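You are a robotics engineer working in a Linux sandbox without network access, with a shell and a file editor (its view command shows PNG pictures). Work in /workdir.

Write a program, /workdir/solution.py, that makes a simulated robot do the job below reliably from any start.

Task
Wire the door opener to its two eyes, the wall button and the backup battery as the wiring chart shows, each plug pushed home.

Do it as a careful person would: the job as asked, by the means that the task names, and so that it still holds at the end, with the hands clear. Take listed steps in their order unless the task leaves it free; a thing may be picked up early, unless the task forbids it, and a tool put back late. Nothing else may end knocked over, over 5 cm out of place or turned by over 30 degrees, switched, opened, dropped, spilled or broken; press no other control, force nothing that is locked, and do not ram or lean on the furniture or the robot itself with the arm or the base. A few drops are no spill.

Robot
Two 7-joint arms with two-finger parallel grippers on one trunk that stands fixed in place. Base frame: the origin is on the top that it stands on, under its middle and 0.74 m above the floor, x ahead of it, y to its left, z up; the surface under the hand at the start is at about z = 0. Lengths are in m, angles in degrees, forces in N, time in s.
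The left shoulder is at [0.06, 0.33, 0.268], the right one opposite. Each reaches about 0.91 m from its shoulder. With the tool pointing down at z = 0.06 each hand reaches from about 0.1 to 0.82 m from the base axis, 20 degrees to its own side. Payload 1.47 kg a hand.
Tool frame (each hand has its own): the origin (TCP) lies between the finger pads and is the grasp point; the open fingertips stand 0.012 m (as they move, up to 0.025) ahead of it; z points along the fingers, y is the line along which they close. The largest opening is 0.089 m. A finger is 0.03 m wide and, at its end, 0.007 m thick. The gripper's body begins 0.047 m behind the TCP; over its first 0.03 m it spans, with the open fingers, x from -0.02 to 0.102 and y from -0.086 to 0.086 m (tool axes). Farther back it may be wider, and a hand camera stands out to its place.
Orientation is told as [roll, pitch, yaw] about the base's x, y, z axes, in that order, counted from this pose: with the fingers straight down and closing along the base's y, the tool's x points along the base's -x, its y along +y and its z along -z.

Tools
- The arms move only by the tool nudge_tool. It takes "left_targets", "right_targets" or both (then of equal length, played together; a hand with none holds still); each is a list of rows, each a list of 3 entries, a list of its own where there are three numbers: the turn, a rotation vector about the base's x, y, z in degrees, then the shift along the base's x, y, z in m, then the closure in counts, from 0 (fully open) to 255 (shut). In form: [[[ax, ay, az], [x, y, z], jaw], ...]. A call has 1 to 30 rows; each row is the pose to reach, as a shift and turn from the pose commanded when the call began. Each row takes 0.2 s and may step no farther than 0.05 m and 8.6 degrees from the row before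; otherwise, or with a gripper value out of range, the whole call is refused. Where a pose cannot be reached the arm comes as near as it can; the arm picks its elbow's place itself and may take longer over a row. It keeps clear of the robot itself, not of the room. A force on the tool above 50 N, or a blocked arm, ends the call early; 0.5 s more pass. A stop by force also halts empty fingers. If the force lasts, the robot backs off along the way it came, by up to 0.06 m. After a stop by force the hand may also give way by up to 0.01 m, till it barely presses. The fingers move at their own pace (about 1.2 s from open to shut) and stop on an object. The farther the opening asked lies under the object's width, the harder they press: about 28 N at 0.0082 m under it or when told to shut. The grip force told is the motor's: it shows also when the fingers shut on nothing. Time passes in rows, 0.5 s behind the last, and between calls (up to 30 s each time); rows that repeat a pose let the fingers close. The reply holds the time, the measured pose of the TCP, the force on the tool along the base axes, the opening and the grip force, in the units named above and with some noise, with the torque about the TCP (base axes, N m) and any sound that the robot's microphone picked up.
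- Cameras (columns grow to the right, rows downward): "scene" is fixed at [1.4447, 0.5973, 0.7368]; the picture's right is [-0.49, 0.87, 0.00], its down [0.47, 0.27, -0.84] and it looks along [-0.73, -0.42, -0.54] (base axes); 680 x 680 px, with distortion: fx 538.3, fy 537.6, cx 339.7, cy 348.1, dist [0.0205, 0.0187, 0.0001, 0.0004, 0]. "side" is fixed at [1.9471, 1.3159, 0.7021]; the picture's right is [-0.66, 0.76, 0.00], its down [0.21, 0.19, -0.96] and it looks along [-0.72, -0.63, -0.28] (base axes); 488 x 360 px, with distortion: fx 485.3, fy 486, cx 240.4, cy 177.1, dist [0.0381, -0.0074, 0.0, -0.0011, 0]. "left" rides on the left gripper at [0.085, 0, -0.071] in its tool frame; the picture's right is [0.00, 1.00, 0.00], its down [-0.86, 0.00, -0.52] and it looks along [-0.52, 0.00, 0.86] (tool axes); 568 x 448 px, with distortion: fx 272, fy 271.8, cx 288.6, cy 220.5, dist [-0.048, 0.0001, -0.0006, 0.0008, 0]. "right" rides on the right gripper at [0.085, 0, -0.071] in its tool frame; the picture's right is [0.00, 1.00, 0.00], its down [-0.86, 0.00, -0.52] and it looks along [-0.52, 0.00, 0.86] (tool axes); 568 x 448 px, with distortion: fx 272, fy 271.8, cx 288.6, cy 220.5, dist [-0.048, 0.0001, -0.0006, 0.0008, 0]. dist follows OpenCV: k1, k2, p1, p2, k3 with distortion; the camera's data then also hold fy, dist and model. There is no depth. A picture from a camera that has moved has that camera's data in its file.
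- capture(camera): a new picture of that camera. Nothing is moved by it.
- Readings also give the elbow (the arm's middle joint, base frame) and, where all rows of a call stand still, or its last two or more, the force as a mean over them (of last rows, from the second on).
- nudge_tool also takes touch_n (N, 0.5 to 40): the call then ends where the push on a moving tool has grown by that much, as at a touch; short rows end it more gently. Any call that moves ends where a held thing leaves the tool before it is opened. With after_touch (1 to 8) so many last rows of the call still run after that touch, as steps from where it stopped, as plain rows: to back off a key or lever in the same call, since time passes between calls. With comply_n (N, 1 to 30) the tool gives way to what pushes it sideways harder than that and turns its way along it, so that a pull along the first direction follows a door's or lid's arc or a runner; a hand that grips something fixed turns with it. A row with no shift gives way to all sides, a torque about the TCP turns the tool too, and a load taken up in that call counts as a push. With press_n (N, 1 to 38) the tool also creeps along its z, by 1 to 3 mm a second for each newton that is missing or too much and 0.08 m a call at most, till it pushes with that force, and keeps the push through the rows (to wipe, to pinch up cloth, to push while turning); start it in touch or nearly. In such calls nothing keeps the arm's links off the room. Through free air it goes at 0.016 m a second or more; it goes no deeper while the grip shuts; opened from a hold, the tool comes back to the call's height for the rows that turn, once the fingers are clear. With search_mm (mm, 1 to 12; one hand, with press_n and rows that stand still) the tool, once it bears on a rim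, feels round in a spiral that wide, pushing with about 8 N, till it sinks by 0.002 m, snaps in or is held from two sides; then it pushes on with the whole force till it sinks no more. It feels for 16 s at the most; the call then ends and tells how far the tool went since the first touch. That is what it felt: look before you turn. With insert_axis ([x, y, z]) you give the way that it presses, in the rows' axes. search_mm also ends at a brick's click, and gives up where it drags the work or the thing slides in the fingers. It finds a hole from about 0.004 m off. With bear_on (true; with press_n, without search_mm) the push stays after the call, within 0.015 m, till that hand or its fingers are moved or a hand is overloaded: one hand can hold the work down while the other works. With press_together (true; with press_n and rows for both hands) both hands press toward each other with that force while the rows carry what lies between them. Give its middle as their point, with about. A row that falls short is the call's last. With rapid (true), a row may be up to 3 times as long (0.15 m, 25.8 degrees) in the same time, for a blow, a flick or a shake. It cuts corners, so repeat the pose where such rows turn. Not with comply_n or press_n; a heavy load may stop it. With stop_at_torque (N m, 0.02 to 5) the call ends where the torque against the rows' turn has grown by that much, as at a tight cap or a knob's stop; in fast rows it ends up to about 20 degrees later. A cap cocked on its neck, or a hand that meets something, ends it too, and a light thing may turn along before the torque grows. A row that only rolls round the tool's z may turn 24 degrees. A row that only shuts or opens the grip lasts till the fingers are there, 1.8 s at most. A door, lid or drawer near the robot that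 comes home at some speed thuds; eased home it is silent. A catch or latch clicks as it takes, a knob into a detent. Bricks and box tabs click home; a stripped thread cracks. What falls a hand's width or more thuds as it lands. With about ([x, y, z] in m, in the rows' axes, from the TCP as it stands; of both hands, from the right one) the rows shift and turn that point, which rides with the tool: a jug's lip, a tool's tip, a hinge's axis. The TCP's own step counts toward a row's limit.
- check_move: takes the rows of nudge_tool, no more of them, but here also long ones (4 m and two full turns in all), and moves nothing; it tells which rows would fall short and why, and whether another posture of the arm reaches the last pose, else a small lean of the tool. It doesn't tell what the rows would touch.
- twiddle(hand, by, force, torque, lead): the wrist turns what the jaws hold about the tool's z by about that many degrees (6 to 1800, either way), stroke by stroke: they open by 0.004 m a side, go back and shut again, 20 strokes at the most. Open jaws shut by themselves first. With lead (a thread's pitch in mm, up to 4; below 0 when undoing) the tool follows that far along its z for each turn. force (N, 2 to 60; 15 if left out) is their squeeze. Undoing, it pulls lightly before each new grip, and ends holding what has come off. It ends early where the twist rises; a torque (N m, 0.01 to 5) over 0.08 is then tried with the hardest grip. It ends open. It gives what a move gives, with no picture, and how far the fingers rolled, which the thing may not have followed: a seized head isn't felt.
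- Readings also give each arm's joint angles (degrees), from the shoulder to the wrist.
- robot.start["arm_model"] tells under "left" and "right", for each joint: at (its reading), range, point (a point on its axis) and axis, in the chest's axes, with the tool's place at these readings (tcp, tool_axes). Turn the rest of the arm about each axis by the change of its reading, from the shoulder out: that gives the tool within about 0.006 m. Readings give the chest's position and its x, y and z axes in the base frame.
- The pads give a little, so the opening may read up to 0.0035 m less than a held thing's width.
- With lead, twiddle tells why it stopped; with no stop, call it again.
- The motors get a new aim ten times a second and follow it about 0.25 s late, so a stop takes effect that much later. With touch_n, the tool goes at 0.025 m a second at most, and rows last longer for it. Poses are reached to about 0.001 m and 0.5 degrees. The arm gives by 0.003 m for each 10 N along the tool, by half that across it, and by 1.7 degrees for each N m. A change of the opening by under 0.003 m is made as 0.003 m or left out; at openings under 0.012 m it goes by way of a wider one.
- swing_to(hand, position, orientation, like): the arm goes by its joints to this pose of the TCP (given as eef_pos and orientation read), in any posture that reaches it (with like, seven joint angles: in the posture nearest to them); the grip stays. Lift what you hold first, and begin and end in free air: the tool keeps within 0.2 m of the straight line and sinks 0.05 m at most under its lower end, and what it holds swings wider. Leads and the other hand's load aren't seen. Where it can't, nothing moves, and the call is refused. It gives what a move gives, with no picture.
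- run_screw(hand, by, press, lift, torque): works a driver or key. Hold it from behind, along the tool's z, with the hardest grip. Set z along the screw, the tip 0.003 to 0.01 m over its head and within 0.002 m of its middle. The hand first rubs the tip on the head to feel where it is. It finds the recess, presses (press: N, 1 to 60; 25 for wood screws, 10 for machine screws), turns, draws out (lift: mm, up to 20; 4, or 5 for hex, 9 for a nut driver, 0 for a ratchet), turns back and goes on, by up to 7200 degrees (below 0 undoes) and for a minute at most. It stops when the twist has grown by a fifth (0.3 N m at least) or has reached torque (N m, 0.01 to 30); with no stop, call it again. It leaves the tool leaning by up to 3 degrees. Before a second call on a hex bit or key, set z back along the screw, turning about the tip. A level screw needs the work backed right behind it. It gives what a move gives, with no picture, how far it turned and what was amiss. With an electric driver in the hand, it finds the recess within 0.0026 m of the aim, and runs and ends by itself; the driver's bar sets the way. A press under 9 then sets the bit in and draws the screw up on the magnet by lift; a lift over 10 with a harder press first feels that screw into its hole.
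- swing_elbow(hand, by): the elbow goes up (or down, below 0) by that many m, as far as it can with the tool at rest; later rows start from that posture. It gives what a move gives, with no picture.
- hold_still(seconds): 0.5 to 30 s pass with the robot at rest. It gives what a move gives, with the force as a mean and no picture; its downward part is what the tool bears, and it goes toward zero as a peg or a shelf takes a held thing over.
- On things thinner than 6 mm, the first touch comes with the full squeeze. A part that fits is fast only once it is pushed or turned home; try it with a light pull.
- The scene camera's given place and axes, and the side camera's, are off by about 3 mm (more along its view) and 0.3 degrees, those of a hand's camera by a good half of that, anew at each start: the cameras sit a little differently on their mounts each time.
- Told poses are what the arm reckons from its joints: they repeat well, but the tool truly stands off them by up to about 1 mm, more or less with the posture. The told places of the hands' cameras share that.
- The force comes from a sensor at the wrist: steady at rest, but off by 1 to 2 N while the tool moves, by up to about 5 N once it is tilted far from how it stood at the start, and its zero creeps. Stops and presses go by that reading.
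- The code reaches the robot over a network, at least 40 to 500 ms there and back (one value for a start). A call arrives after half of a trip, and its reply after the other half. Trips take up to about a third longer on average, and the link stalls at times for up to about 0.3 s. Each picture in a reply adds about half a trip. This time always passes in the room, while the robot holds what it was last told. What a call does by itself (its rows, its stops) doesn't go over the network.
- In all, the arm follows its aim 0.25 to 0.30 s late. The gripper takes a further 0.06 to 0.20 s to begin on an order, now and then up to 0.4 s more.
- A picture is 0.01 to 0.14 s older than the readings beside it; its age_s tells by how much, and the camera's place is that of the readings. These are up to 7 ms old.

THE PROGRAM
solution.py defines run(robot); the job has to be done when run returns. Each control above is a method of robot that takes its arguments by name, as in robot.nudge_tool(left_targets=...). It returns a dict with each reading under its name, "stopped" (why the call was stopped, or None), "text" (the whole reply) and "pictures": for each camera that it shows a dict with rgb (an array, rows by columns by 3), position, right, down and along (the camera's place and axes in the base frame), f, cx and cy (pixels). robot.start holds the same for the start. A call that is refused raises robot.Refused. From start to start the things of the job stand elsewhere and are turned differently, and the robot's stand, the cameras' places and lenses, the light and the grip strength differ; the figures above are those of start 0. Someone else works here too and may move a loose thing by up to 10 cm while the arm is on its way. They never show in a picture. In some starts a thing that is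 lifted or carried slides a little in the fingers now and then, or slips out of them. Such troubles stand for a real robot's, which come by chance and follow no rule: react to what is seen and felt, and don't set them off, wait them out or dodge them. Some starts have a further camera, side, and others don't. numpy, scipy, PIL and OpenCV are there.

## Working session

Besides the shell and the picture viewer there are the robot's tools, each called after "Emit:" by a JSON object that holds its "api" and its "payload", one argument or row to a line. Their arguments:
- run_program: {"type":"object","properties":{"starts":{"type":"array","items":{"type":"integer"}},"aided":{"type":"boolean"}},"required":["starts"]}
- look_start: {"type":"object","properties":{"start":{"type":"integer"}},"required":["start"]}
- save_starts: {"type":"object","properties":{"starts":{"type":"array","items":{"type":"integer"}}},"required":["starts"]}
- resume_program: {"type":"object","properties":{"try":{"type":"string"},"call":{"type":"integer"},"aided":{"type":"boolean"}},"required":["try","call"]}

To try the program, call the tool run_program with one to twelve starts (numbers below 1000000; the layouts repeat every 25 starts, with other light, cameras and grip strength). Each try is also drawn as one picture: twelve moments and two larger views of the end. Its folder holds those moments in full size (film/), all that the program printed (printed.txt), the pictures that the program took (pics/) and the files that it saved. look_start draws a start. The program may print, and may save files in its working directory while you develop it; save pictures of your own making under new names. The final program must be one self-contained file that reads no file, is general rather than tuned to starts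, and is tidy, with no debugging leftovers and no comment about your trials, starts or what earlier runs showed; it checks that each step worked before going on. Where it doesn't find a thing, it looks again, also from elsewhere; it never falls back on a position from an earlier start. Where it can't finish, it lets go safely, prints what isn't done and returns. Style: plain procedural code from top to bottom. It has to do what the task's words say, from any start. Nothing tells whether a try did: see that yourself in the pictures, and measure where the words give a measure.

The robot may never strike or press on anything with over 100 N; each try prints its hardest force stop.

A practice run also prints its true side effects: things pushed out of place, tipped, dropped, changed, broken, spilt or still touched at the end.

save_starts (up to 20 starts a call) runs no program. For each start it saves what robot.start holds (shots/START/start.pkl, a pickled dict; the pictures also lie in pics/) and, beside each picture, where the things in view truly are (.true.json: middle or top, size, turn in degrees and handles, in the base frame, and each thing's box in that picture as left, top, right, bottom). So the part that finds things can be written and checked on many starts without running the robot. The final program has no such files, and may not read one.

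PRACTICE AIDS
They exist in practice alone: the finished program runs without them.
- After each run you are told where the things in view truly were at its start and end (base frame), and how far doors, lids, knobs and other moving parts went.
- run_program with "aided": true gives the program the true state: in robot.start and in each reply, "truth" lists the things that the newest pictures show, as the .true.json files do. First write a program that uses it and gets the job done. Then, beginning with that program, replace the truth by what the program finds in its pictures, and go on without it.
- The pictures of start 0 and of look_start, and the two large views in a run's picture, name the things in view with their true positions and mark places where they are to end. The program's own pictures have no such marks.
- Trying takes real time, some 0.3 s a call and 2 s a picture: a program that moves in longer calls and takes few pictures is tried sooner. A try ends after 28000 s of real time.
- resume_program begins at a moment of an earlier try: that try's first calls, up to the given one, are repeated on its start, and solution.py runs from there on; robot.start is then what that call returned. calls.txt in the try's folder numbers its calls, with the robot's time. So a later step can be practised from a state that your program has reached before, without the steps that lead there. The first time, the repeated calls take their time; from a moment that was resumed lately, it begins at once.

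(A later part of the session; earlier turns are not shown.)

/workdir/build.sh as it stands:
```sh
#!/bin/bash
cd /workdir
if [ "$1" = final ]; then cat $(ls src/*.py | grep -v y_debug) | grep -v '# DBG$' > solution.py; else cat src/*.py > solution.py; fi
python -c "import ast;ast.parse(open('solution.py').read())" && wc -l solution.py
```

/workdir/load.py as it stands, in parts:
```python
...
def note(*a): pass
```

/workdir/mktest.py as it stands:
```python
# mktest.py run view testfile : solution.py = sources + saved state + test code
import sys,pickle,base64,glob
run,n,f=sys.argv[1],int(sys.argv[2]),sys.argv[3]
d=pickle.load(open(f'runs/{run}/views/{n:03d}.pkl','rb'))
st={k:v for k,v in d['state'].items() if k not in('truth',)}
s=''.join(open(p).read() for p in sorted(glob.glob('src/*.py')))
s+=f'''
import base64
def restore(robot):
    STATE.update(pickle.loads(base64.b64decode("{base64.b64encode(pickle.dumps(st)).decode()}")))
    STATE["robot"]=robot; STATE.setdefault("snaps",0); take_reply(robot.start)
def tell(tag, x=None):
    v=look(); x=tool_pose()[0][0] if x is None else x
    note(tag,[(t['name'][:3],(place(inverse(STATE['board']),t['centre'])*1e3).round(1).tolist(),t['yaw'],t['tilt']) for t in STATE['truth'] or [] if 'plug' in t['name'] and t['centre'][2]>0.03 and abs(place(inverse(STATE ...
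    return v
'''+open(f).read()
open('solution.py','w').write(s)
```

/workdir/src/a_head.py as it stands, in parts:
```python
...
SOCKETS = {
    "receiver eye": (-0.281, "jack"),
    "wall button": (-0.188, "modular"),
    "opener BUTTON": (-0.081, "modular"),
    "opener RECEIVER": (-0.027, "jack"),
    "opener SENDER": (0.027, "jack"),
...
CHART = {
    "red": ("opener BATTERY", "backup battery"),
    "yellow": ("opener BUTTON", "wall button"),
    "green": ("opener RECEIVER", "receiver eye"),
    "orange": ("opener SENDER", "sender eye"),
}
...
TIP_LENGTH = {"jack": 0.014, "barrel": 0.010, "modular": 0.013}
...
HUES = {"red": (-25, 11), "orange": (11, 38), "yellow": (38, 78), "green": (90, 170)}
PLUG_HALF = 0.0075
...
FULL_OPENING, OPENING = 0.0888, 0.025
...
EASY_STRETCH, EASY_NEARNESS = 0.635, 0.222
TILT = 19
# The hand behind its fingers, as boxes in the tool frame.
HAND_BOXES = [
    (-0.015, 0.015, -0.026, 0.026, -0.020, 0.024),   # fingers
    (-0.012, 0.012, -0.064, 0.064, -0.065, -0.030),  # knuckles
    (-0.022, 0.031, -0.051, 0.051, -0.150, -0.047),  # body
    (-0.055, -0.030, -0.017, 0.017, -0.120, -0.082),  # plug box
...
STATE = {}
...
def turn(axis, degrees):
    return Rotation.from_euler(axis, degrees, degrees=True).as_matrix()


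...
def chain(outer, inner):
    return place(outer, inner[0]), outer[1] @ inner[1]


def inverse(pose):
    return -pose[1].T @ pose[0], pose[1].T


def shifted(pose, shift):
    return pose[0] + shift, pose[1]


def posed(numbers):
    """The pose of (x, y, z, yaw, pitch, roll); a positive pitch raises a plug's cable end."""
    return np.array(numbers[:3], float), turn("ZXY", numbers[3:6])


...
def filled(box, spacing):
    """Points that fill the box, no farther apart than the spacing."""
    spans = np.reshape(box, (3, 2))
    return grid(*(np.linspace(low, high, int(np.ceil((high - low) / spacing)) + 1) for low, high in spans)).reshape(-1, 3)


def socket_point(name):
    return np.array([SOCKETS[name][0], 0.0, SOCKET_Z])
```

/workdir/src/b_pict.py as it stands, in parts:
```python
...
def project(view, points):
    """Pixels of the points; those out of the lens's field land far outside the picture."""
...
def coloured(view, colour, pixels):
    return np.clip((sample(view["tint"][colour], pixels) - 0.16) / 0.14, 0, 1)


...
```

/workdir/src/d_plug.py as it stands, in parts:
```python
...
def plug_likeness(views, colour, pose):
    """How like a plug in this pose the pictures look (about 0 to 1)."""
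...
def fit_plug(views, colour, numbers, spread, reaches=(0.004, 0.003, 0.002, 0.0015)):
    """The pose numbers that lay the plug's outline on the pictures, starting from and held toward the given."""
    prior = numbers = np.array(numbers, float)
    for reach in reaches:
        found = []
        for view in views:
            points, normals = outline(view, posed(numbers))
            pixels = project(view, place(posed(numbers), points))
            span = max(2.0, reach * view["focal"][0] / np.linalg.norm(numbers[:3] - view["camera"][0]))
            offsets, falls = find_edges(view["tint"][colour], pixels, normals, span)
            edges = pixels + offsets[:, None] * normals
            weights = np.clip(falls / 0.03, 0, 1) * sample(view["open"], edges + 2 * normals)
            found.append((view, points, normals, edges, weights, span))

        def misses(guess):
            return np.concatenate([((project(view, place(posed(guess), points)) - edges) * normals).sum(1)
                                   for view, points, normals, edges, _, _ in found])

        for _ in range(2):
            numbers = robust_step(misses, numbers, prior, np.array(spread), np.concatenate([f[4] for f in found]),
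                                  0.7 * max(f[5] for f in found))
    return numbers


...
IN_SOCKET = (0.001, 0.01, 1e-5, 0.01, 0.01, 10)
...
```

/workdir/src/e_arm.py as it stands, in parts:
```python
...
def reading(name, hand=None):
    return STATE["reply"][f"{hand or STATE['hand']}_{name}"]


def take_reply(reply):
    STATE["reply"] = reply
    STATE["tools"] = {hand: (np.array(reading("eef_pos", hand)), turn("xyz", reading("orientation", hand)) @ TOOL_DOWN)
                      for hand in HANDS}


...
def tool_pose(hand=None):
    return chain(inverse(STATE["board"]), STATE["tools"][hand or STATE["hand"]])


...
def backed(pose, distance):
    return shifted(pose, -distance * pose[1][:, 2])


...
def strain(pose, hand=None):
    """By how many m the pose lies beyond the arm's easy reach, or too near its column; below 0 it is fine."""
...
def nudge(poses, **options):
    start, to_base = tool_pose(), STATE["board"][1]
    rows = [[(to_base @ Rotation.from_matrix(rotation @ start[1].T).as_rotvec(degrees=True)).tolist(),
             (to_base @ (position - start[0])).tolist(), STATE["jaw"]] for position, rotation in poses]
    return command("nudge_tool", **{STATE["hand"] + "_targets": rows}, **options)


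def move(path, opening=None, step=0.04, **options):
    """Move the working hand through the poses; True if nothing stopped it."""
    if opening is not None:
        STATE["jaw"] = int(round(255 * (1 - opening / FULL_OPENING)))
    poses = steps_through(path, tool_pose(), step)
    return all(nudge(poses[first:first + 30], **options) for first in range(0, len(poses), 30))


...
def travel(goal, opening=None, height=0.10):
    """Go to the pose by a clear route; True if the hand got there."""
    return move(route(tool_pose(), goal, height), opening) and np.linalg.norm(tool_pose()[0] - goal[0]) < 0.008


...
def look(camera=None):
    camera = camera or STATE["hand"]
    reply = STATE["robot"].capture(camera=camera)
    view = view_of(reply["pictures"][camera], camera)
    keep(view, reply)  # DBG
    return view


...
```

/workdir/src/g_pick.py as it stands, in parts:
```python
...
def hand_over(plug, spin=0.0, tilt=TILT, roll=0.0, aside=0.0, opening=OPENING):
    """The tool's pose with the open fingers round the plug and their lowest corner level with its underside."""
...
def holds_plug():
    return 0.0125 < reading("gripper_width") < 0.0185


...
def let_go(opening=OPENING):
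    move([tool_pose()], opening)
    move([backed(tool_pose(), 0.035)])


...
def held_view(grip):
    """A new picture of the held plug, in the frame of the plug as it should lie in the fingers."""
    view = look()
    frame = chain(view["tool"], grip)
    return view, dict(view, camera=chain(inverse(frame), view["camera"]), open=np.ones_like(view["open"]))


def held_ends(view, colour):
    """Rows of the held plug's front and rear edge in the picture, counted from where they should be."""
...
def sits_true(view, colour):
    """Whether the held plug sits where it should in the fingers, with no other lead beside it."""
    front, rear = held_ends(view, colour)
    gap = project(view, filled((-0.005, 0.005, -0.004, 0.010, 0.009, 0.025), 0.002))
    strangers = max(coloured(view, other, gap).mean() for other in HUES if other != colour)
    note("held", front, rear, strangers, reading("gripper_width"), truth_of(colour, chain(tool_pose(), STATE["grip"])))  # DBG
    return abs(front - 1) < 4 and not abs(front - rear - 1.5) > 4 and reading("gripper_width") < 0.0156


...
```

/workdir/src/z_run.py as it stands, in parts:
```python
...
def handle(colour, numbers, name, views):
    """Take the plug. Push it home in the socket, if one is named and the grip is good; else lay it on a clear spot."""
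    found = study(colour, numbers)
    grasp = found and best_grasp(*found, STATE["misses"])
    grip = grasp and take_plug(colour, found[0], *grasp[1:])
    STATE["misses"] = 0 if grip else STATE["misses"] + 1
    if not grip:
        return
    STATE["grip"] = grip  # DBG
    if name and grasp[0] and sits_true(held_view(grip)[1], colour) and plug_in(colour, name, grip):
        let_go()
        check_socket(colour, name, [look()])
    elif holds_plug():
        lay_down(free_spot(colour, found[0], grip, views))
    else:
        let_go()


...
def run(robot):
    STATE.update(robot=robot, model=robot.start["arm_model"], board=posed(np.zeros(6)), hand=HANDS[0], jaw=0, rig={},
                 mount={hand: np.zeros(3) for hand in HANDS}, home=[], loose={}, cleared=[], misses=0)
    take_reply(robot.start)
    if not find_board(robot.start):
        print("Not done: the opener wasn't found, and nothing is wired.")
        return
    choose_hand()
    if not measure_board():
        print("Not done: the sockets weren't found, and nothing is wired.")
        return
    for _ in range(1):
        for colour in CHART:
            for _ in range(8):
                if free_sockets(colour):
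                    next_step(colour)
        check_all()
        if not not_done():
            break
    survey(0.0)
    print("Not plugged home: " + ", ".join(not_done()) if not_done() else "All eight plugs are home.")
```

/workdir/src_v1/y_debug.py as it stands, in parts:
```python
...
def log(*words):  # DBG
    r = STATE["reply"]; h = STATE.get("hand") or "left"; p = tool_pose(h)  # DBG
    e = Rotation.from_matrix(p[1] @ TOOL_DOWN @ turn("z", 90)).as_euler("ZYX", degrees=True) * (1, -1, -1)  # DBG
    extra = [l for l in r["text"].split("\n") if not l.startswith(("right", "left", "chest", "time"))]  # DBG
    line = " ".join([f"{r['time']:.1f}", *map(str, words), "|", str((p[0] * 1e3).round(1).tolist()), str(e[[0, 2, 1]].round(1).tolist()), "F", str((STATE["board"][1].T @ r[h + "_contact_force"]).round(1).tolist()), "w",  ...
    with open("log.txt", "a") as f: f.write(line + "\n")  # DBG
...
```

```bash
cd /workdir && cat > src/h_plug.py <<'EOF'


# ---------------------------------------------------------------- pushing a plug home

def free_sockets(colour):
    return sorted((name for name in CHART[colour] if name not in STATE["home"]), key=lambda name: SOCKETS[name][0])


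def seat_pose(name, grip):
    """The tool's pose at the socket; a round plug is rolled about its axis as far as the arm's reach asks."""
    rolls = sorted(range(-36, 37, 2), key=abs) if SOCKETS[name][1] != "modular" else [0]
    poses = [chain((socket_point(name), turn("y", roll)), inverse(grip)) for roll in rolls]
    return min(poses, key=lambda pose: max(0, strain(pose), strain(shifted(pose, (0, 0.05, 0)))))


def short_of(seat):
    return (tool_pose()[0] - seat[0])[1]


def force_on_tool():
    return STATE["board"][1].T @ reading("contact_force")


def feel_forward(seat, gap):
    """Line the hand up this far in front of its seat and go on till it bears. Gives the force read in free air."""
    for extra in (0.005, 0.002, 0.0):
        move([shifted(seat, (0, gap + extra, 0))])
    note("aim", (tool_pose()[0] - seat[0]) * 1e3)  # DBG
    zero = force_on_tool()
    move([shifted(seat, (0, -0.002, 0))], step=0.0015, touch_n=6)
    note("bears", (tool_pose()[0] - seat[0]) * 1e3)  # DBG
    return zero


def press(seat, zero, limit, deepest):
    """Push ever harder toward the seat, till the plug snaps in or the limit of force or depth is reached; then ease off.

    The arm bends under the load, so each step steers it back into line, yielding a little to the socket.
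    """
    aim = tool_pose()
    for _ in range(30):
        now, force = tool_pose(), force_on_tool() - zero
        if STATE["snapped"] or force[1] > limit or short_of(seat) < deepest:
            break
        goal = seat[0] + SIDEWAYS_GIVE * force
        goal[1] = now[0][1] - np.interp(force[1], (15, 35), (0.0018, 0.0010))
        if not nudge([(goal, seat[1])]):
            return
        aim = aim[0] + goal - now[0], seat[1] @ now[1].T @ aim[1]
    note("pressed", force, (tool_pose()[0] - seat[0]) * 1e3, STATE["snapped"])  # DBG
    now = tool_pose()
    if np.linalg.norm(aim[0] - now[0]) > 0.001:
        nudge([(2 * now[0] - aim[0], now[1] @ aim[1].T @ now[1])])


def plug_in(colour, name, grip):
    """Carry the held plug to the socket and push it in; True if it is in deep enough to be let go."""
    centred, tip = seat_pose(name, grip), TIP_LENGTH[SOCKETS[name][1]]
    if not travel(shifted(centred, (0, tip + 0.028, 0))):
        return False
    STATE["snapped"] = False
    for aside, up in PROBES:
        if not holds_plug() or not sits_true(held_view(grip), colour):
            return False
        seat = shifted(centred, (aside, 0, up))
        zero = feel_forward(seat, tip + 0.004)
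        if short_of(seat) < tip - 0.0007:
            press(seat, zero, 37, -0.002)
        if STATE["snapped"] or short_of(seat) < 0.005:
            return True
        move([shifted(tool_pose(), (0, tip + 0.012 - short_of(seat), 0))], step=0.004)
    return False


def stands_out(views, colour, name):
    """By how many m a plug stands out of the socket; None if no plug of that colour is seen there."""
    fits = [fit_plug(views, colour, [*(socket_point(name) + (0, out, 0)), 0, 0, roll], IN_SOCKET)
            for out in (0.0, 0.005, 0.010) for roll in (-25, 0, 25)]
    likeness = [plug_likeness(views, colour, posed(fit)) for fit in fits]
    note("stands", name, fits[np.argmax(likeness)], max(likeness))  # DBG
    return fits[np.argmax(likeness)][1] if max(likeness) > 0.6 else None


def press_from_behind(name):
    """Push a plug that stands in its socket home, with the fingers astride its cable and against its back."""
    lying = posed([0, 0, PLUG_HALF, 0, 0, 0])
    seat = seat_pose(name, chain(inverse(shifted(hand_over(lying), (0, 0.0274, -0.0063))), lying))
    behind = shifted(seat, (0, 0.010, 0))
    STATE["snapped"] = False
    if travel(backed(behind, 0.04), OPENING, 0.09) and move([behind], touch_n=6) and move([behind], 0.009):
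        press(seat, feel_forward(seat, 0.008), 42, -0.005)
        move([shifted(tool_pose(), (0, 0.004, 0))])
    let_go()


def check_socket(colour, name, views, sure=True):
    """Note whether the plug is home, after pressing it once more if it stands out or wasn't heard to snap in."""
    out = stands_out(views, colour, name)
    if out is not None and (out > 0.002 or not sure):
        press_from_behind(name)
        out = stands_out([look()], colour, name)
    STATE["home"] = [other for other in STATE["home"] if other != name] + [name] * (out is not None)
    STATE["loose"][name] = out is not None and out > 0.002
EOF
python - <<'EOF'
import re
p='/workdir/src/a_head.py'; s=open(p).read()
s=s.replace("TILT = 19\n","""TILT = 19
SIDEWAYS_GIVE = 0.00022
# Where a plug's tip is tried, to the side of and above the socket's middle, till it goes in.
PROBES = [(0, -0.0004), (0, 0.002), (0, -0.003), (0.0025, -0.0004), (-0.0025, -0.0004),
          (0.0025, 0.003), (-0.0025, 0.003), (0.0025, -0.004), (-0.0025, -0.004)]
""")
open(p,'w').write(s)
p='/workdir/src/e_arm.py'; s=open(p).read()
s=s.replace('''def take_reply(reply):
    STATE["reply"] = reply
''','''def listen(reply):
    STATE["snapped"] |= "snap" in reply["text"]


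def take_reply(reply):
    listen(reply)
    STATE["reply"] = reply
''')
s=s.replace('''    reply = STATE["robot"].capture(camera=camera)
''','''    reply = STATE["robot"].capture(camera=camera)
    listen(reply)
    if "heard" in reply["text"]: note("capture", reply["text"])  # DBG
''')
open(p,'w').write(s)
p='/workdir/src/g_pick.py'; s=open(p).read()
s=s.replace('''    return view, dict(view, camera=''','''    return dict(view, camera=''')
s=s.replace('''    """Whether the held plug sits where it should in the fingers, with no other lead beside it."""
    front, rear = held_ends(view, colour)
    gap = project(view, filled((-0.005, 0.005, -0.004, 0.010, 0.009, 0.025), 0.002))
    strangers = max(coloured(view, other, gap).mean() for other in HUES if other != colour)
    note("held", front, rear, strangers, reading''','''    """Whether the held plug sits where it should in the fingers."""
    front, rear = held_ends(view, colour)
    note("held", front, rear, reading''')
open(p,'w').write(s)
p='/workdir/src/z_run.py'; s=open(p).read()
s=s.replace('sits_true(held_view(grip)[1], colour)','sits_true(held_view(grip), colour)')
s=s.replace('check_socket(colour, name, [look()])\n    elif','check_socket(colour, name, [look()], STATE["snapped"])\n    elif')
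s=s.replace('cleared=[], misses=0)','cleared=[], misses=0, snapped=False)')
open(p,'w').write(s)
p='/workdir/mktest.py'; s=open(p).read()
s=s.replace('STATE.setdefault("snaps",0)','STATE.setdefault("snapped",False)')
open(p,'w').write(s)
EOF
./build.sh
```

```text
1198 solution.py
```

Emit:
{"api": "run_program", "payload": {
  "starts": [13],
  "aided": true
}}

```text
start 13: the program ran to its end; ended at 472 s after 420 calls; force stops 0; side effects: none; picture: runs/013_start13/film.png
truly, at the start (base frame, m): orange lead middle [0.683, -0.104, 0.003]; orange plug middle [0.591, -0.192, 0.008], turned 103.0 degrees; orange plug middle [0.562, -0.065, 0.008], turned 103.0 degrees; red lead middle [0.595, -0.032, 0.004]; red plug middle [0.565, -0.154, 0.008], turned 135.0 degrees; red plug middle [0.473, -0.062, 0.008], turned 135.0 degrees; yellow lead middle [0.484, 0.127, 0.003]; yellow plug middle [0.472, 0.001, 0.008], turned 144.0 degrees; yellow plug middle [0.367, 0.078, 0.008], turned 144.0 degrees; green lead middle [0.231, 0.279, 0.003]; green plug middle [0.27, 0.158, 0.008], turned 167.0 degrees; green plug middle [0.143, 0.186, 0.008], turned 167.0 degrees
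truly, at the end (base frame, m): orange lead middle [0.592, -0.126, 0.03]; orange plug middle [0.617, -0.28, 0.05], turned 134.0 degrees; orange plug middle [0.438, -0.101, 0.05], turned 135.0 degrees; red lead middle [0.589, -0.102, 0.024]; red plug middle [0.553, -0.213, 0.05], turned 135.0 degrees; red plug middle [0.477, -0.137, 0.05], turned 135.0 degrees; yellow lead middle [0.399, 0.088, 0.023]; yellow plug middle [0.362, -0.024, 0.05], turned 135.0 degrees; yellow plug middle [0.286, 0.052, 0.05], turned 135.0 degrees; green lead middle [0.374, 0.092, 0.033]; green plug middle [0.399, -0.062, 0.05], turned 136.0 degrees; green plug middle [0.22, 0.116, 0.05], turned 135.0 degrees
All eight plugs are home.
```

```bash
cd /workdir && ./lg 013_start13 | grep -E "# (aim|bears|pressed|held|stands|capture|touch|blocker|spot)|heard" | cut -c1-200
```

```text
   # blocker orange [0.0828, 0.114, 0.0075, -31.2191, 0.0001, 0.0]
   # touch 0.7513
   # spot [0.12, 0.09, 0.0075, 0.0, 0.0, 0.0] [0.0324]
   # touch -0.1996
   # blocker orange [0.1938, 0.0455, 0.0075, -31.3316, 0.0, 0.0001]
   # touch 0.5513
   # spot [0.264, 0.05, 0.0075, 0.0, 0.0, 0.0] [0.0367]
   # touch 0.1997
   # touch 0.7513
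   # held 1.0802 -0.2273 0.0148 ('true-told', [0.0, -1.3, 0.4], 136.0, 90)
   # held 2.1141 0.3324 0.0148 ('true-told', [0.4, -1.8, 0.3], 135.0, 90)
   # aim [0.531, 13.5179, -0.1995]
   # bears [-0.1808, 7.5788, 0.5005]
115.3  {n: 1} | [188.9, 25.3, 72.1] [-0.4, 19.3, -0.2] F [2.6, 15.1, 2.0] w 0.0148 heard: snap
   # pressed [2.4868, 15.2008, 2.5] [0.8737, -0.2709, 0.1005] True
   # stands backup battery [0.1889, -0.0008, 0.05, 0.0001, -0.0001, -13.9907] 1.0
   # touch 0.8513
   # held 0.9654 1.5155 0.0152 ('true-told', [-0.1, -1.9, 0.4], 125.0, 90)
   # held 1.9541 0.2762 0.0152 ('true-told', [0.4, -2.0, -0.1], 135.0, 90)
   # aim [-0.09, 14.3865, -0.2017]
   # bears [-0.0958, 7.0326, 0.4983]
154.2  {n: 1} | [81.8, 25.8, 72.4] [-0.1, 19.1, 0.3] F [3.3, 17.5, 0.9] w 0.0152 heard: snap
   # pressed [3.1251, 17.5338, 1.4] [0.8181, 0.1729, 0.2983] True
   # stands opener BATTERY [0.0818, 0.0001, 0.05, 0.0002, -0.0001, -13.6601] 1.0
   # touch 0.9513
   # held 1.8206 -0.3157 0.0148 ('true-told', [0.4, -2.3, 0.3], 144.0, 90)
   # held 1.3056 0.5979 0.0148 ('true-told', [0.8, -2.2, 0.3], 135.0, 90)
   # aim [0.0695, 16.7991, 0.5019]
   # bears [0.6969, 5.2727, 0.6019]
189.0  {n: 1} | [-187.4, 24.8, 72.4] [-0.1, 19.1, -0.3] F [2.6, 12.4, 0.8] w 0.0148 heard: snap
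   # pressed [2.5554, 12.4431, 1.3] [0.6217, -0.4548, 0.4019] True
   # stands wall button [-0.1874, -0.0021, 0.05, 0.0002, -0.0001, -10.2647] 1.0
   # touch 0.9513
   # held 2.441 0.1473 0.0152 ('true-told', [1.1, -2.6, 0.2], 160.0, 90)
   # held 2.3516 0.8516 0.0152 ('true-told', [0.2, -1.9, -0.2], 135.0, 90)
   # aim [-0.2279, 17.6887, 0.3999]
   # bears [0.7523, 5.2429, 0.2999]
223.2  {n: 1} | [-80.6, 25.4, 72.2] [-0.2, 19.0, 0.1] F [1.8, 9.1, 0.7] w 0.0148 heard: snap
   # pressed [1.7751, 9.2617, 1.3] [0.3953, 0.9298, 0.0999] True
   # stands opener BUTTON [-0.0805, -0.0001, 0.05, 0.0002, -0.0001, -16.7967] 1.0
   # touch 0.8513
   # held 1.1751 0.8384 0.0148 ('true-told', [1.3, -1.7, 0.2], 167.0, 90)
   # held 2.0978 0.2016 0.0152 ('true-told', [0.4, -2.1, -0.3], 135.0, 90)
   # aim [-0.3455, 17.9937, 0.4005]
   # bears [0.2136, 9.6494, 0.1005]
261.7  {n: 1} | [-26.2, 24.9, 71.9] [-0.2, 19.8, 0.1] F [3.0, 16.3, 2.2] w 0.0148 heard: snap
   # pressed [3.4071, 16.5436, 2.8] [0.7714, -0.3919, -0.0995] True
   # stands opener RECEIVER [-0.0268, -0.0021, 0.05, -0.0, -0.0, -1.0329] 1.0
   # touch -0.4181
   # spot [-0.24, 0.082, 0.0075, 0.0, 0.0, 0.0] [0.0342]
   # touch 0.4664
   # touch 0.9513
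   # held 1.2944 3.8084 0.0148 ('true-told', [-0.4, -1.5, 0.2], 101.0, 90)
   # spot [-0.248, 0.074, 0.0075, 0.0, 0.0, 0.0] [0.0344]
   # touch 0.2028
   # touch 1.0513
   # held 1.1101 1.7193 0.0148 ('true-told', [-0.0, -1.5, 0.2], 96.0, 90)
   # held 2.6607 0.6418 0.0152 ('true-told', [0.3, -2.1, 0.4], 135.0, 90)
   # aim [0.8642, 18.8508, 0.8025]
   # bears [1.2807, 8.951, 0.8025]
358.0  {n: 1} | [-279.7, 24.4, 71.9] [0.0, 19.7, 0.5] F [7.0, 16.6, 2.9] w 0.0148 heard: snap
   # pressed [7.2254, 16.3992, 3.1] [1.2732, -0.5243, -0.0975] True
   # stands receiver eye [-0.2801, -0.0003, 0.05, -0.0002, -0.0001, 15.3889] 1.0
   # touch 0.7513
   # held 0.9545 3.4556 0.0148 ('true-told', [0.0, -2.0, 0.2], 126.0, 90)
   # spot [0.12, 0.066, 0.0075, 0.0, 0.0, 0.0] [0.0376]
   # touch -0.0025
   # touch 0.8513
   # held 0.9992 1.06 0.0148 ('true-told', [-0.3, -2.0, 0.2], 133.0, 90)
   # held 2.0711 0.2904 0.0148 ('true-told', [-0.2, -2.1, 0.3], 135.0, 90)
   # aim [0.3843, 17.6938, -0.2992]
   # bears [0.6599, 8.5012, 0.8008]
421.5  {n: 1} | [27.5, 25.1, 72.2] [0.2, 19.3, -0.0] F [3.7, 10.9, 0.5] w 0.0148 heard: snap
   # pressed [3.9689, 11.5934, 1.3] [0.5117, -0.1254, 0.2008] True
   # stands opener SENDER [0.0277, -0.0003, 0.05, 0.0002, -0.0001, -11.6256] 1.0
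   # touch 0.7513
   # held 1.7055 0.5939 0.0152 ('true-told', [1.1, -2.0, 0.3], 165.0, 90)
   # held 2.6069 0.6034 0.0148 ('true-told', [0.2, -2.0, -0.6], 135.0, 90)
   # aim [-0.1178, 17.566, 0.2953]
   # bears [-0.0549, 7.5957, 0.0953]
456.8  {n: 1} | [281.3, 25.1, 72.1] [-0.4, 19.0, -0.1] F [-0.6, 11.0, 0.6] w 0.0148 heard: snap
   # pressed [-0.6276, 11.2435, 0.8] [0.2924, -0.2534, 0.0953] True
   # stands sender eye [0.2812, -0.0007, 0.05, 0.0001, -0.0001, -15.2018] 1.0
   # stands wall button [-0.1879, -0.0016, 0.05, 0.0, -0.0, 6.8898] 1.0
   # stands receiver eye [-0.2806, -0.0019, 0.05, -0.0, -0.0, -19.8584] 1.0
   # stands opener BATTERY [0.0813, -0.001, 0.05, 0.0, -0.0, 9.5749] 1.0
   # stands opener BUTTON [-0.0815, -0.0006, 0.05, -0.0, -0.0, -22.9529] 1.0
   # stands opener RECEIVER [-0.0275, -0.0015, 0.05, 0.0001, 0.0, -10.2262] 1.0
   # stands opener SENDER [0.0275, -0.0001, 0.05, -0.0, -0.0, 11.0533] 0.9973304
   # stands backup battery [0.1883, -0.0013, 0.05, 0.0001, -0.0, -14.4479] 1.0
   # stands sender eye [0.2813, -0.0007, 0.05, 0.0, -0.0, 18.3599] 0.9896379
```

View /workdir/runs/013_start13/film.png

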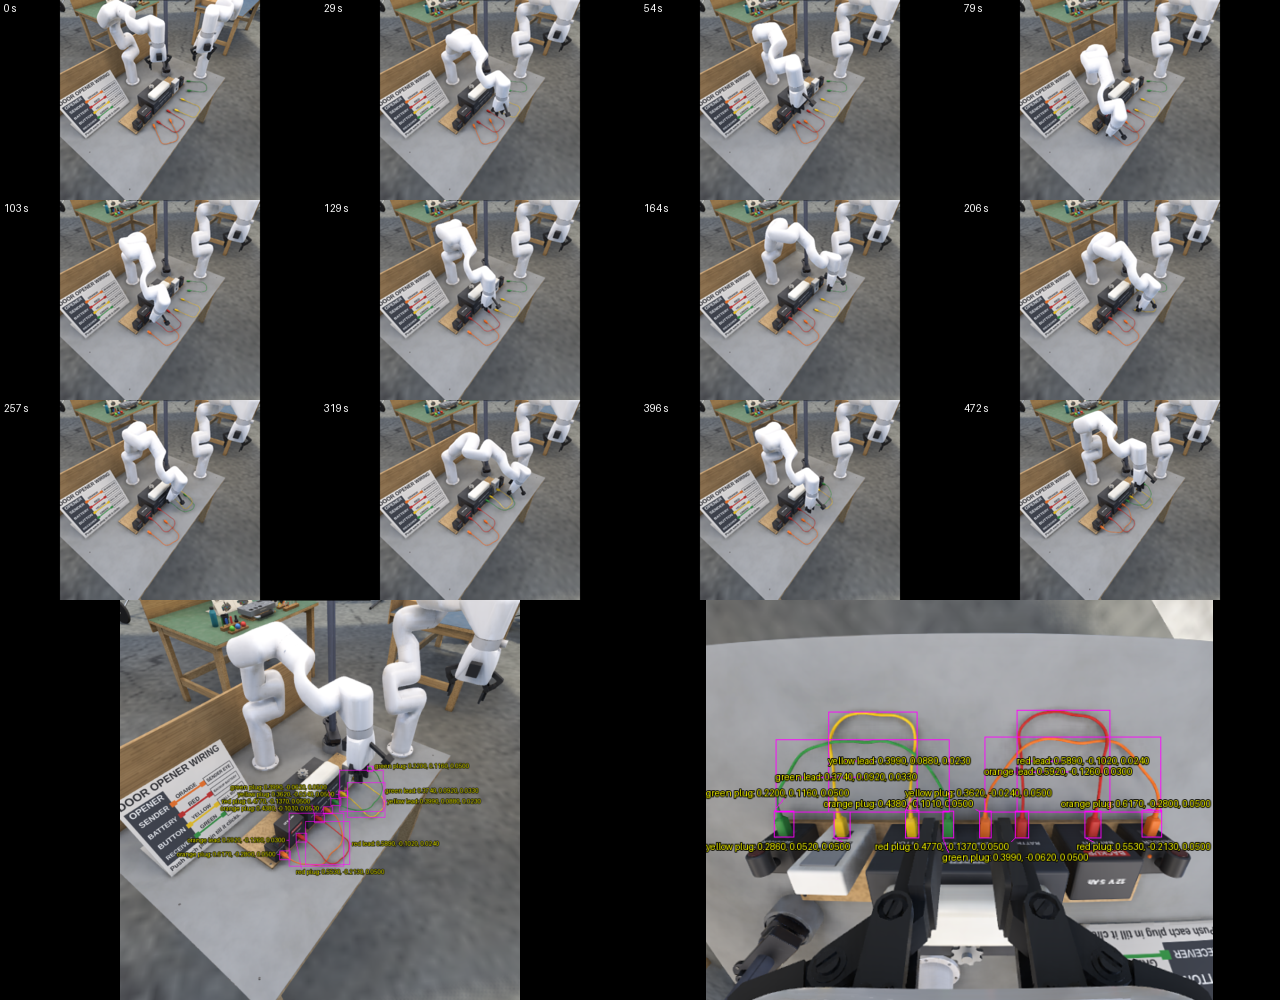

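```bash
cd /workdir && python - <<'EOF'
p='/workdir/src/z_run.py'; s=open(p).read()
s=s.replace('if name and grasp[0] and sits_true(held_view(grip), colour) and plug_in','if name and grasp[0] and plug_in')
s=s.replace('for _ in range(1):','for _ in range(2):')
open(p,'w').write(s)
EOF
cat > sm <<'EOF'
#!/bin/bash
# one-line summaries of runs: sm 014
cd /workdir/runs
for d in $1*; do
  echo "$d snaps=$(grep -c 'heard.*snap' $d/log.txt) aims=$(grep -c '# aim' $d/log.txt) touches=$(grep -c '# touch' $d/log.txt) spots=$(grep -c '# spot' $d/log.txt) studies=$(grep -c '# study' $d/log.txt) looks=$(grep -c '# plugs' $d/log.txt) refused=$(grep -c '# refused' $d/log.txt) other=$(grep -o 'heard: [a-z, ]*' $d/log.txt | grep -v 'heard: snap' | sort | uniq -c | tr -s ' \n' ' ') | $(tail -1 $d/printed.txt)"
done
EOF
chmod +x sm; ./build.sh; ./sm 013
```

```text
1198 solution.py
013_start13 snaps=8 aims=8 touches=18 spots=5 studies=13 looks=13 refused=0 other= | All eight plugs are home.
```

Emit:
{"api": "run_program", "payload": {
  "starts": [1,3,4,5,6,7],
  "aided": true
}}

```text
start 1: the program ran to its end; ended at 375 s after 328 calls; force stops 0; side effects: none; picture: runs/014_start1/film.png
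truly, at the start (base frame, m): orange lead middle [0.818, 0.373, 0.003]; orange plug middle [0.899, 0.274, 0.008], turned -171.0 degrees; orange plug middle [0.77, 0.254, 0.008], turned -171.0 degrees; red lead middle [0.656, 0.327, 0.003]; red plug middle [0.721, 0.22, 0.008], turned 180.0 degrees; red plug middle [0.591, 0.22, 0.008], turned -180.0 degrees; yellow lead middle [0.473, 0.339, 0.003]; yellow plug middle [0.532, 0.226, 0.008], turned 177.0 degrees; yellow plug middle [0.402, 0.233, 0.008], turned 177.0 degrees; green lead middle [0.272, 0.357, 0.003]; green plug middle [0.364, 0.269, 0.008], turned -164.0 degrees; green plug middle [0.239, 0.234, 0.008], turned -164.0 degrees
truly, at the end (base frame, m): orange lead middle [0.72, 0.26, 0.032]; orange plug middle [0.846, 0.168, 0.05], turned 180.0 degrees; orange plug middle [0.593, 0.168, 0.05], turned 180.0 degrees; red lead middle [0.701, 0.274, 0.023]; red plug middle [0.754, 0.171, 0.05], turned 180.0 degrees; red plug middle [0.647, 0.17, 0.05], turned -180.0 degrees; yellow lead middle [0.432, 0.273, 0.024]; yellow plug middle [0.485, 0.168, 0.05], turned 180.0 degrees; yellow plug middle [0.377, 0.168, 0.05], turned -180.0 degrees; green lead middle [0.412, 0.26, 0.032]; green plug middle [0.538, 0.169, 0.05], turned -179.0 degrees; green plug middle [0.286, 0.168, 0.05], turned 180.0 degrees
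All eight plugs are home.

start 3: the program ran to its end; ended at 444 s after 376 calls; force stops 0; side effects: none; picture: runs/014_start3/film.png
truly, at the start (base frame, m): orange lead middle [0.825, 0.379, 0.003]; orange plug middle [0.907, 0.282, 0.008], turned -170.0 degrees; orange plug middle [0.779, 0.26, 0.008], turned -170.0 degrees; red lead middle [0.529, 0.382, 0.004]; red plug middle [0.603, 0.269, 0.008], turned -172.0 degrees; red plug middle [0.465, 0.281, 0.008], turned -177.0 degrees; yellow lead middle [0.472, 0.329, 0.003]; yellow plug middle [0.544, 0.224, 0.008], turned -176.0 degrees; yellow plug middle [0.414, 0.216, 0.008], turned -176.0 degrees; green lead middle [0.259, 0.391, 0.003]; green plug middle [0.357, 0.309, 0.008], turned -161.0 degrees; green plug middle [0.234, 0.266, 0.008], turned -161.0 degrees
truly, at the end (base frame, m): orange lead middle [0.72, 0.259, 0.03]; orange plug middle [0.846, 0.167, 0.05], turned 180.0 degrees; orange plug middle [0.593, 0.168, 0.05], turned 179.0 degrees; red lead middle [0.701, 0.274, 0.024]; red plug middle [0.754, 0.17, 0.05], turned 180.0 degrees; red plug middle [0.647, 0.17, 0.05], turned -180.0 degrees; yellow lead middle [0.43, 0.274, 0.024]; yellow plug middle [0.485, 0.168, 0.05], turned 180.0 degrees; yellow plug middle [0.378, 0.168, 0.05], turned -180.0 degrees; green lead middle [0.413, 0.26, 0.033]; green plug middle [0.539, 0.168, 0.05], turned -180.0 degrees; green plug middle [0.286, 0.169, 0.05], turned 180.0 degrees
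All eight plugs are home.

start 4: the program ran to its end; ended at 435 s after 406 calls; force stops 0; side effects: none; picture: runs/014_start4/film.png
truly, at the start (base frame, m): orange lead middle [0.778, 0.375, 0.003]; orange plug middle [0.796, 0.249, 0.008], turned 158.0 degrees; orange plug middle [0.676, 0.299, 0.008], turned 158.0 degrees; red lead middle [0.545, 0.378, 0.004]; red plug middle [0.589, 0.26, 0.008], turned 169.0 degrees; red plug middle [0.461, 0.284, 0.008], turned 169.0 degrees; yellow lead middle [0.476, 0.327, 0.003]; yellow plug middle [0.541, 0.218, 0.008], turned 180.0 degrees; yellow plug middle [0.411, 0.218, 0.008], turned -180.0 degrees; green lead middle [0.337, 0.421, 0.001]; green plug middle [0.368, 0.298, 0.008], turned 163.0 degrees; green plug middle [0.243, 0.335, 0.008], turned 163.0 degrees
truly, at the end (base frame, m): orange lead middle [0.719, 0.259, 0.031]; orange plug middle [0.846, 0.167, 0.05], turned -180.0 degrees; orange plug middle [0.593, 0.167, 0.05], turned 180.0 degrees; red lead middle [0.7, 0.274, 0.024]; red plug middle [0.754, 0.171, 0.05], turned -180.0 degrees; red plug middle [0.647, 0.17, 0.05], turned -180.0 degrees; yellow lead middle [0.43, 0.274, 0.024]; yellow plug middle [0.485, 0.168, 0.05], turned -180.0 degrees; yellow plug middle [0.377, 0.168, 0.05], turned -179.0 degrees; green lead middle [0.412, 0.259, 0.033]; green plug middle [0.539, 0.167, 0.05], turned -180.0 degrees; green plug middle [0.286, 0.167, 0.05], turned -180.0 degrees
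All eight plugs are home.

start 5: the program ran to its end; ended at 817 s after 569 calls; force stops 0; side effects: none; picture: runs/014_start5/film.png
truly, at the start (base frame, m): orange lead middle [0.794, 0.385, 0.004]; orange plug middle [0.797, 0.255, 0.008], turned 152.0 degrees; orange plug middle [0.684, 0.322, 0.008], turned 150.0 degrees; red lead middle [0.655, 0.378, 0.004]; red plug middle [0.716, 0.268, 0.008], turned 176.0 degrees; red plug middle [0.585, 0.273, 0.008], turned 178.0 degrees; yellow lead middle [0.593, 0.333, 0.003]; yellow plug middle [0.615, 0.208, 0.008], turned 159.0 degrees; yellow plug middle [0.494, 0.254, 0.008], turned 159.0 degrees; green lead middle [0.29, 0.393, 0.003]; green plug middle [0.356, 0.284, 0.008], turned -180.0 degrees; green plug middle [0.226, 0.283, 0.008], turned -180.0 degrees
truly, at the end (base frame, m): orange lead middle [0.72, 0.259, 0.03]; orange plug middle [0.846, 0.167, 0.05], turned -180.0 degrees; orange plug middle [0.593, 0.167, 0.05], turned 180.0 degrees; red lead middle [0.703, 0.274, 0.024]; red plug middle [0.754, 0.17, 0.05], turned 180.0 degrees; red plug middle [0.647, 0.17, 0.05], turned 180.0 degrees; yellow lead middle [0.447, 0.269, 0.023]; yellow plug middle [0.484, 0.168, 0.05], turned -180.0 degrees; yellow plug middle [0.378, 0.168, 0.05], turned 179.0 degrees; green lead middle [0.413, 0.259, 0.032]; green plug middle [0.539, 0.167, 0.05], turned -180.0 degrees; green plug middle [0.286, 0.169, 0.05], turned 179.0 degrees
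All eight plugs are home.

start 6: the program ran to its end; ended at 592 s after 501 calls; force stops 0; side effects: none; picture: runs/014_start6/film.png
truly, at the start (base frame, m): orange lead middle [0.814, 0.362, 0.003]; orange plug middle [0.921, 0.292, 0.008], turned -154.0 degrees; orange plug middle [0.804, 0.235, 0.008], turned -154.0 degrees; red lead middle [0.557, 0.387, 0.004]; red plug middle [0.596, 0.268, 0.008], turned 167.0 degrees; red plug middle [0.469, 0.297, 0.008], turned 167.0 degrees; yellow lead middle [0.464, 0.327, 0.003]; yellow plug middle [0.539, 0.224, 0.008], turned -175.0 degrees; yellow plug middle [0.409, 0.212, 0.008], turned -175.0 degrees; green lead middle [0.308, 0.411, 0.002]; green plug middle [0.361, 0.296, 0.008], turned 174.0 degrees; green plug middle [0.232, 0.31, 0.008], turned 174.0 degrees
truly, at the end (base frame, m): orange lead middle [0.72, 0.26, 0.032]; orange plug middle [0.846, 0.167, 0.05], turned 180.0 degrees; orange plug middle [0.593, 0.169, 0.05], turned 179.0 degrees; red lead middle [0.7, 0.275, 0.023]; red plug middle [0.754, 0.17, 0.05], turned 180.0 degrees; red plug middle [0.647, 0.171, 0.05], turned -180.0 degrees; yellow lead middle [0.43, 0.274, 0.024]; yellow plug middle [0.484, 0.168, 0.05], turned -179.0 degrees; yellow plug middle [0.378, 0.168, 0.05], turned -180.0 degrees; green lead middle [0.413, 0.259, 0.033]; green plug middle [0.539, 0.167, 0.05], turned -180.0 degrees; green plug middle [0.286, 0.167, 0.05], turned 180.0 degrees
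All eight plugs are home.

start 7: the program ran to its end; ended at 376 s after 342 calls; force stops 0; side effects: none; picture: runs/014_start7/film.png
truly, at the start (base frame, m): orange lead middle [0.795, 0.348, 0.003]; orange plug middle [0.794, 0.221, 0.008], turned 149.0 degrees; orange plug middle [0.683, 0.287, 0.008], turned 149.0 degrees; red lead middle [0.57, 0.361, 0.004]; red plug middle [0.608, 0.241, 0.008], turned 166.0 degrees; red plug middle [0.482, 0.271, 0.008], turned 166.0 degrees; yellow lead middle [0.476, 0.327, 0.003]; yellow plug middle [0.541, 0.218, 0.008], turned 180.0 degrees; yellow plug middle [0.411, 0.218, 0.008], turned -180.0 degrees; green lead middle [0.215, 0.364, 0.003]; green plug middle [0.327, 0.303, 0.008], turned -150.0 degrees; green plug middle [0.215, 0.237, 0.008], turned -150.0 degrees
truly, at the end (base frame, m): orange lead middle [0.719, 0.259, 0.03]; orange plug middle [0.846, 0.168, 0.05], turned -180.0 degrees; orange plug middle [0.593, 0.167, 0.05], turned 180.0 degrees; red lead middle [0.7, 0.274, 0.024]; red plug middle [0.754, 0.17, 0.05], turned -180.0 degrees; red plug middle [0.647, 0.17, 0.05], turned -180.0 degrees; yellow lead middle [0.432, 0.273, 0.024]; yellow plug middle [0.485, 0.168, 0.05], turned 180.0 degrees; yellow plug middle [0.377, 0.168, 0.05], turned -180.0 degrees; green lead middle [0.413, 0.259, 0.033]; green plug middle [0.539, 0.167, 0.05], turned -180.0 degrees; green plug middle [0.286, 0.168, 0.05], turned 180.0 degrees
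All eight plugs are home.
```

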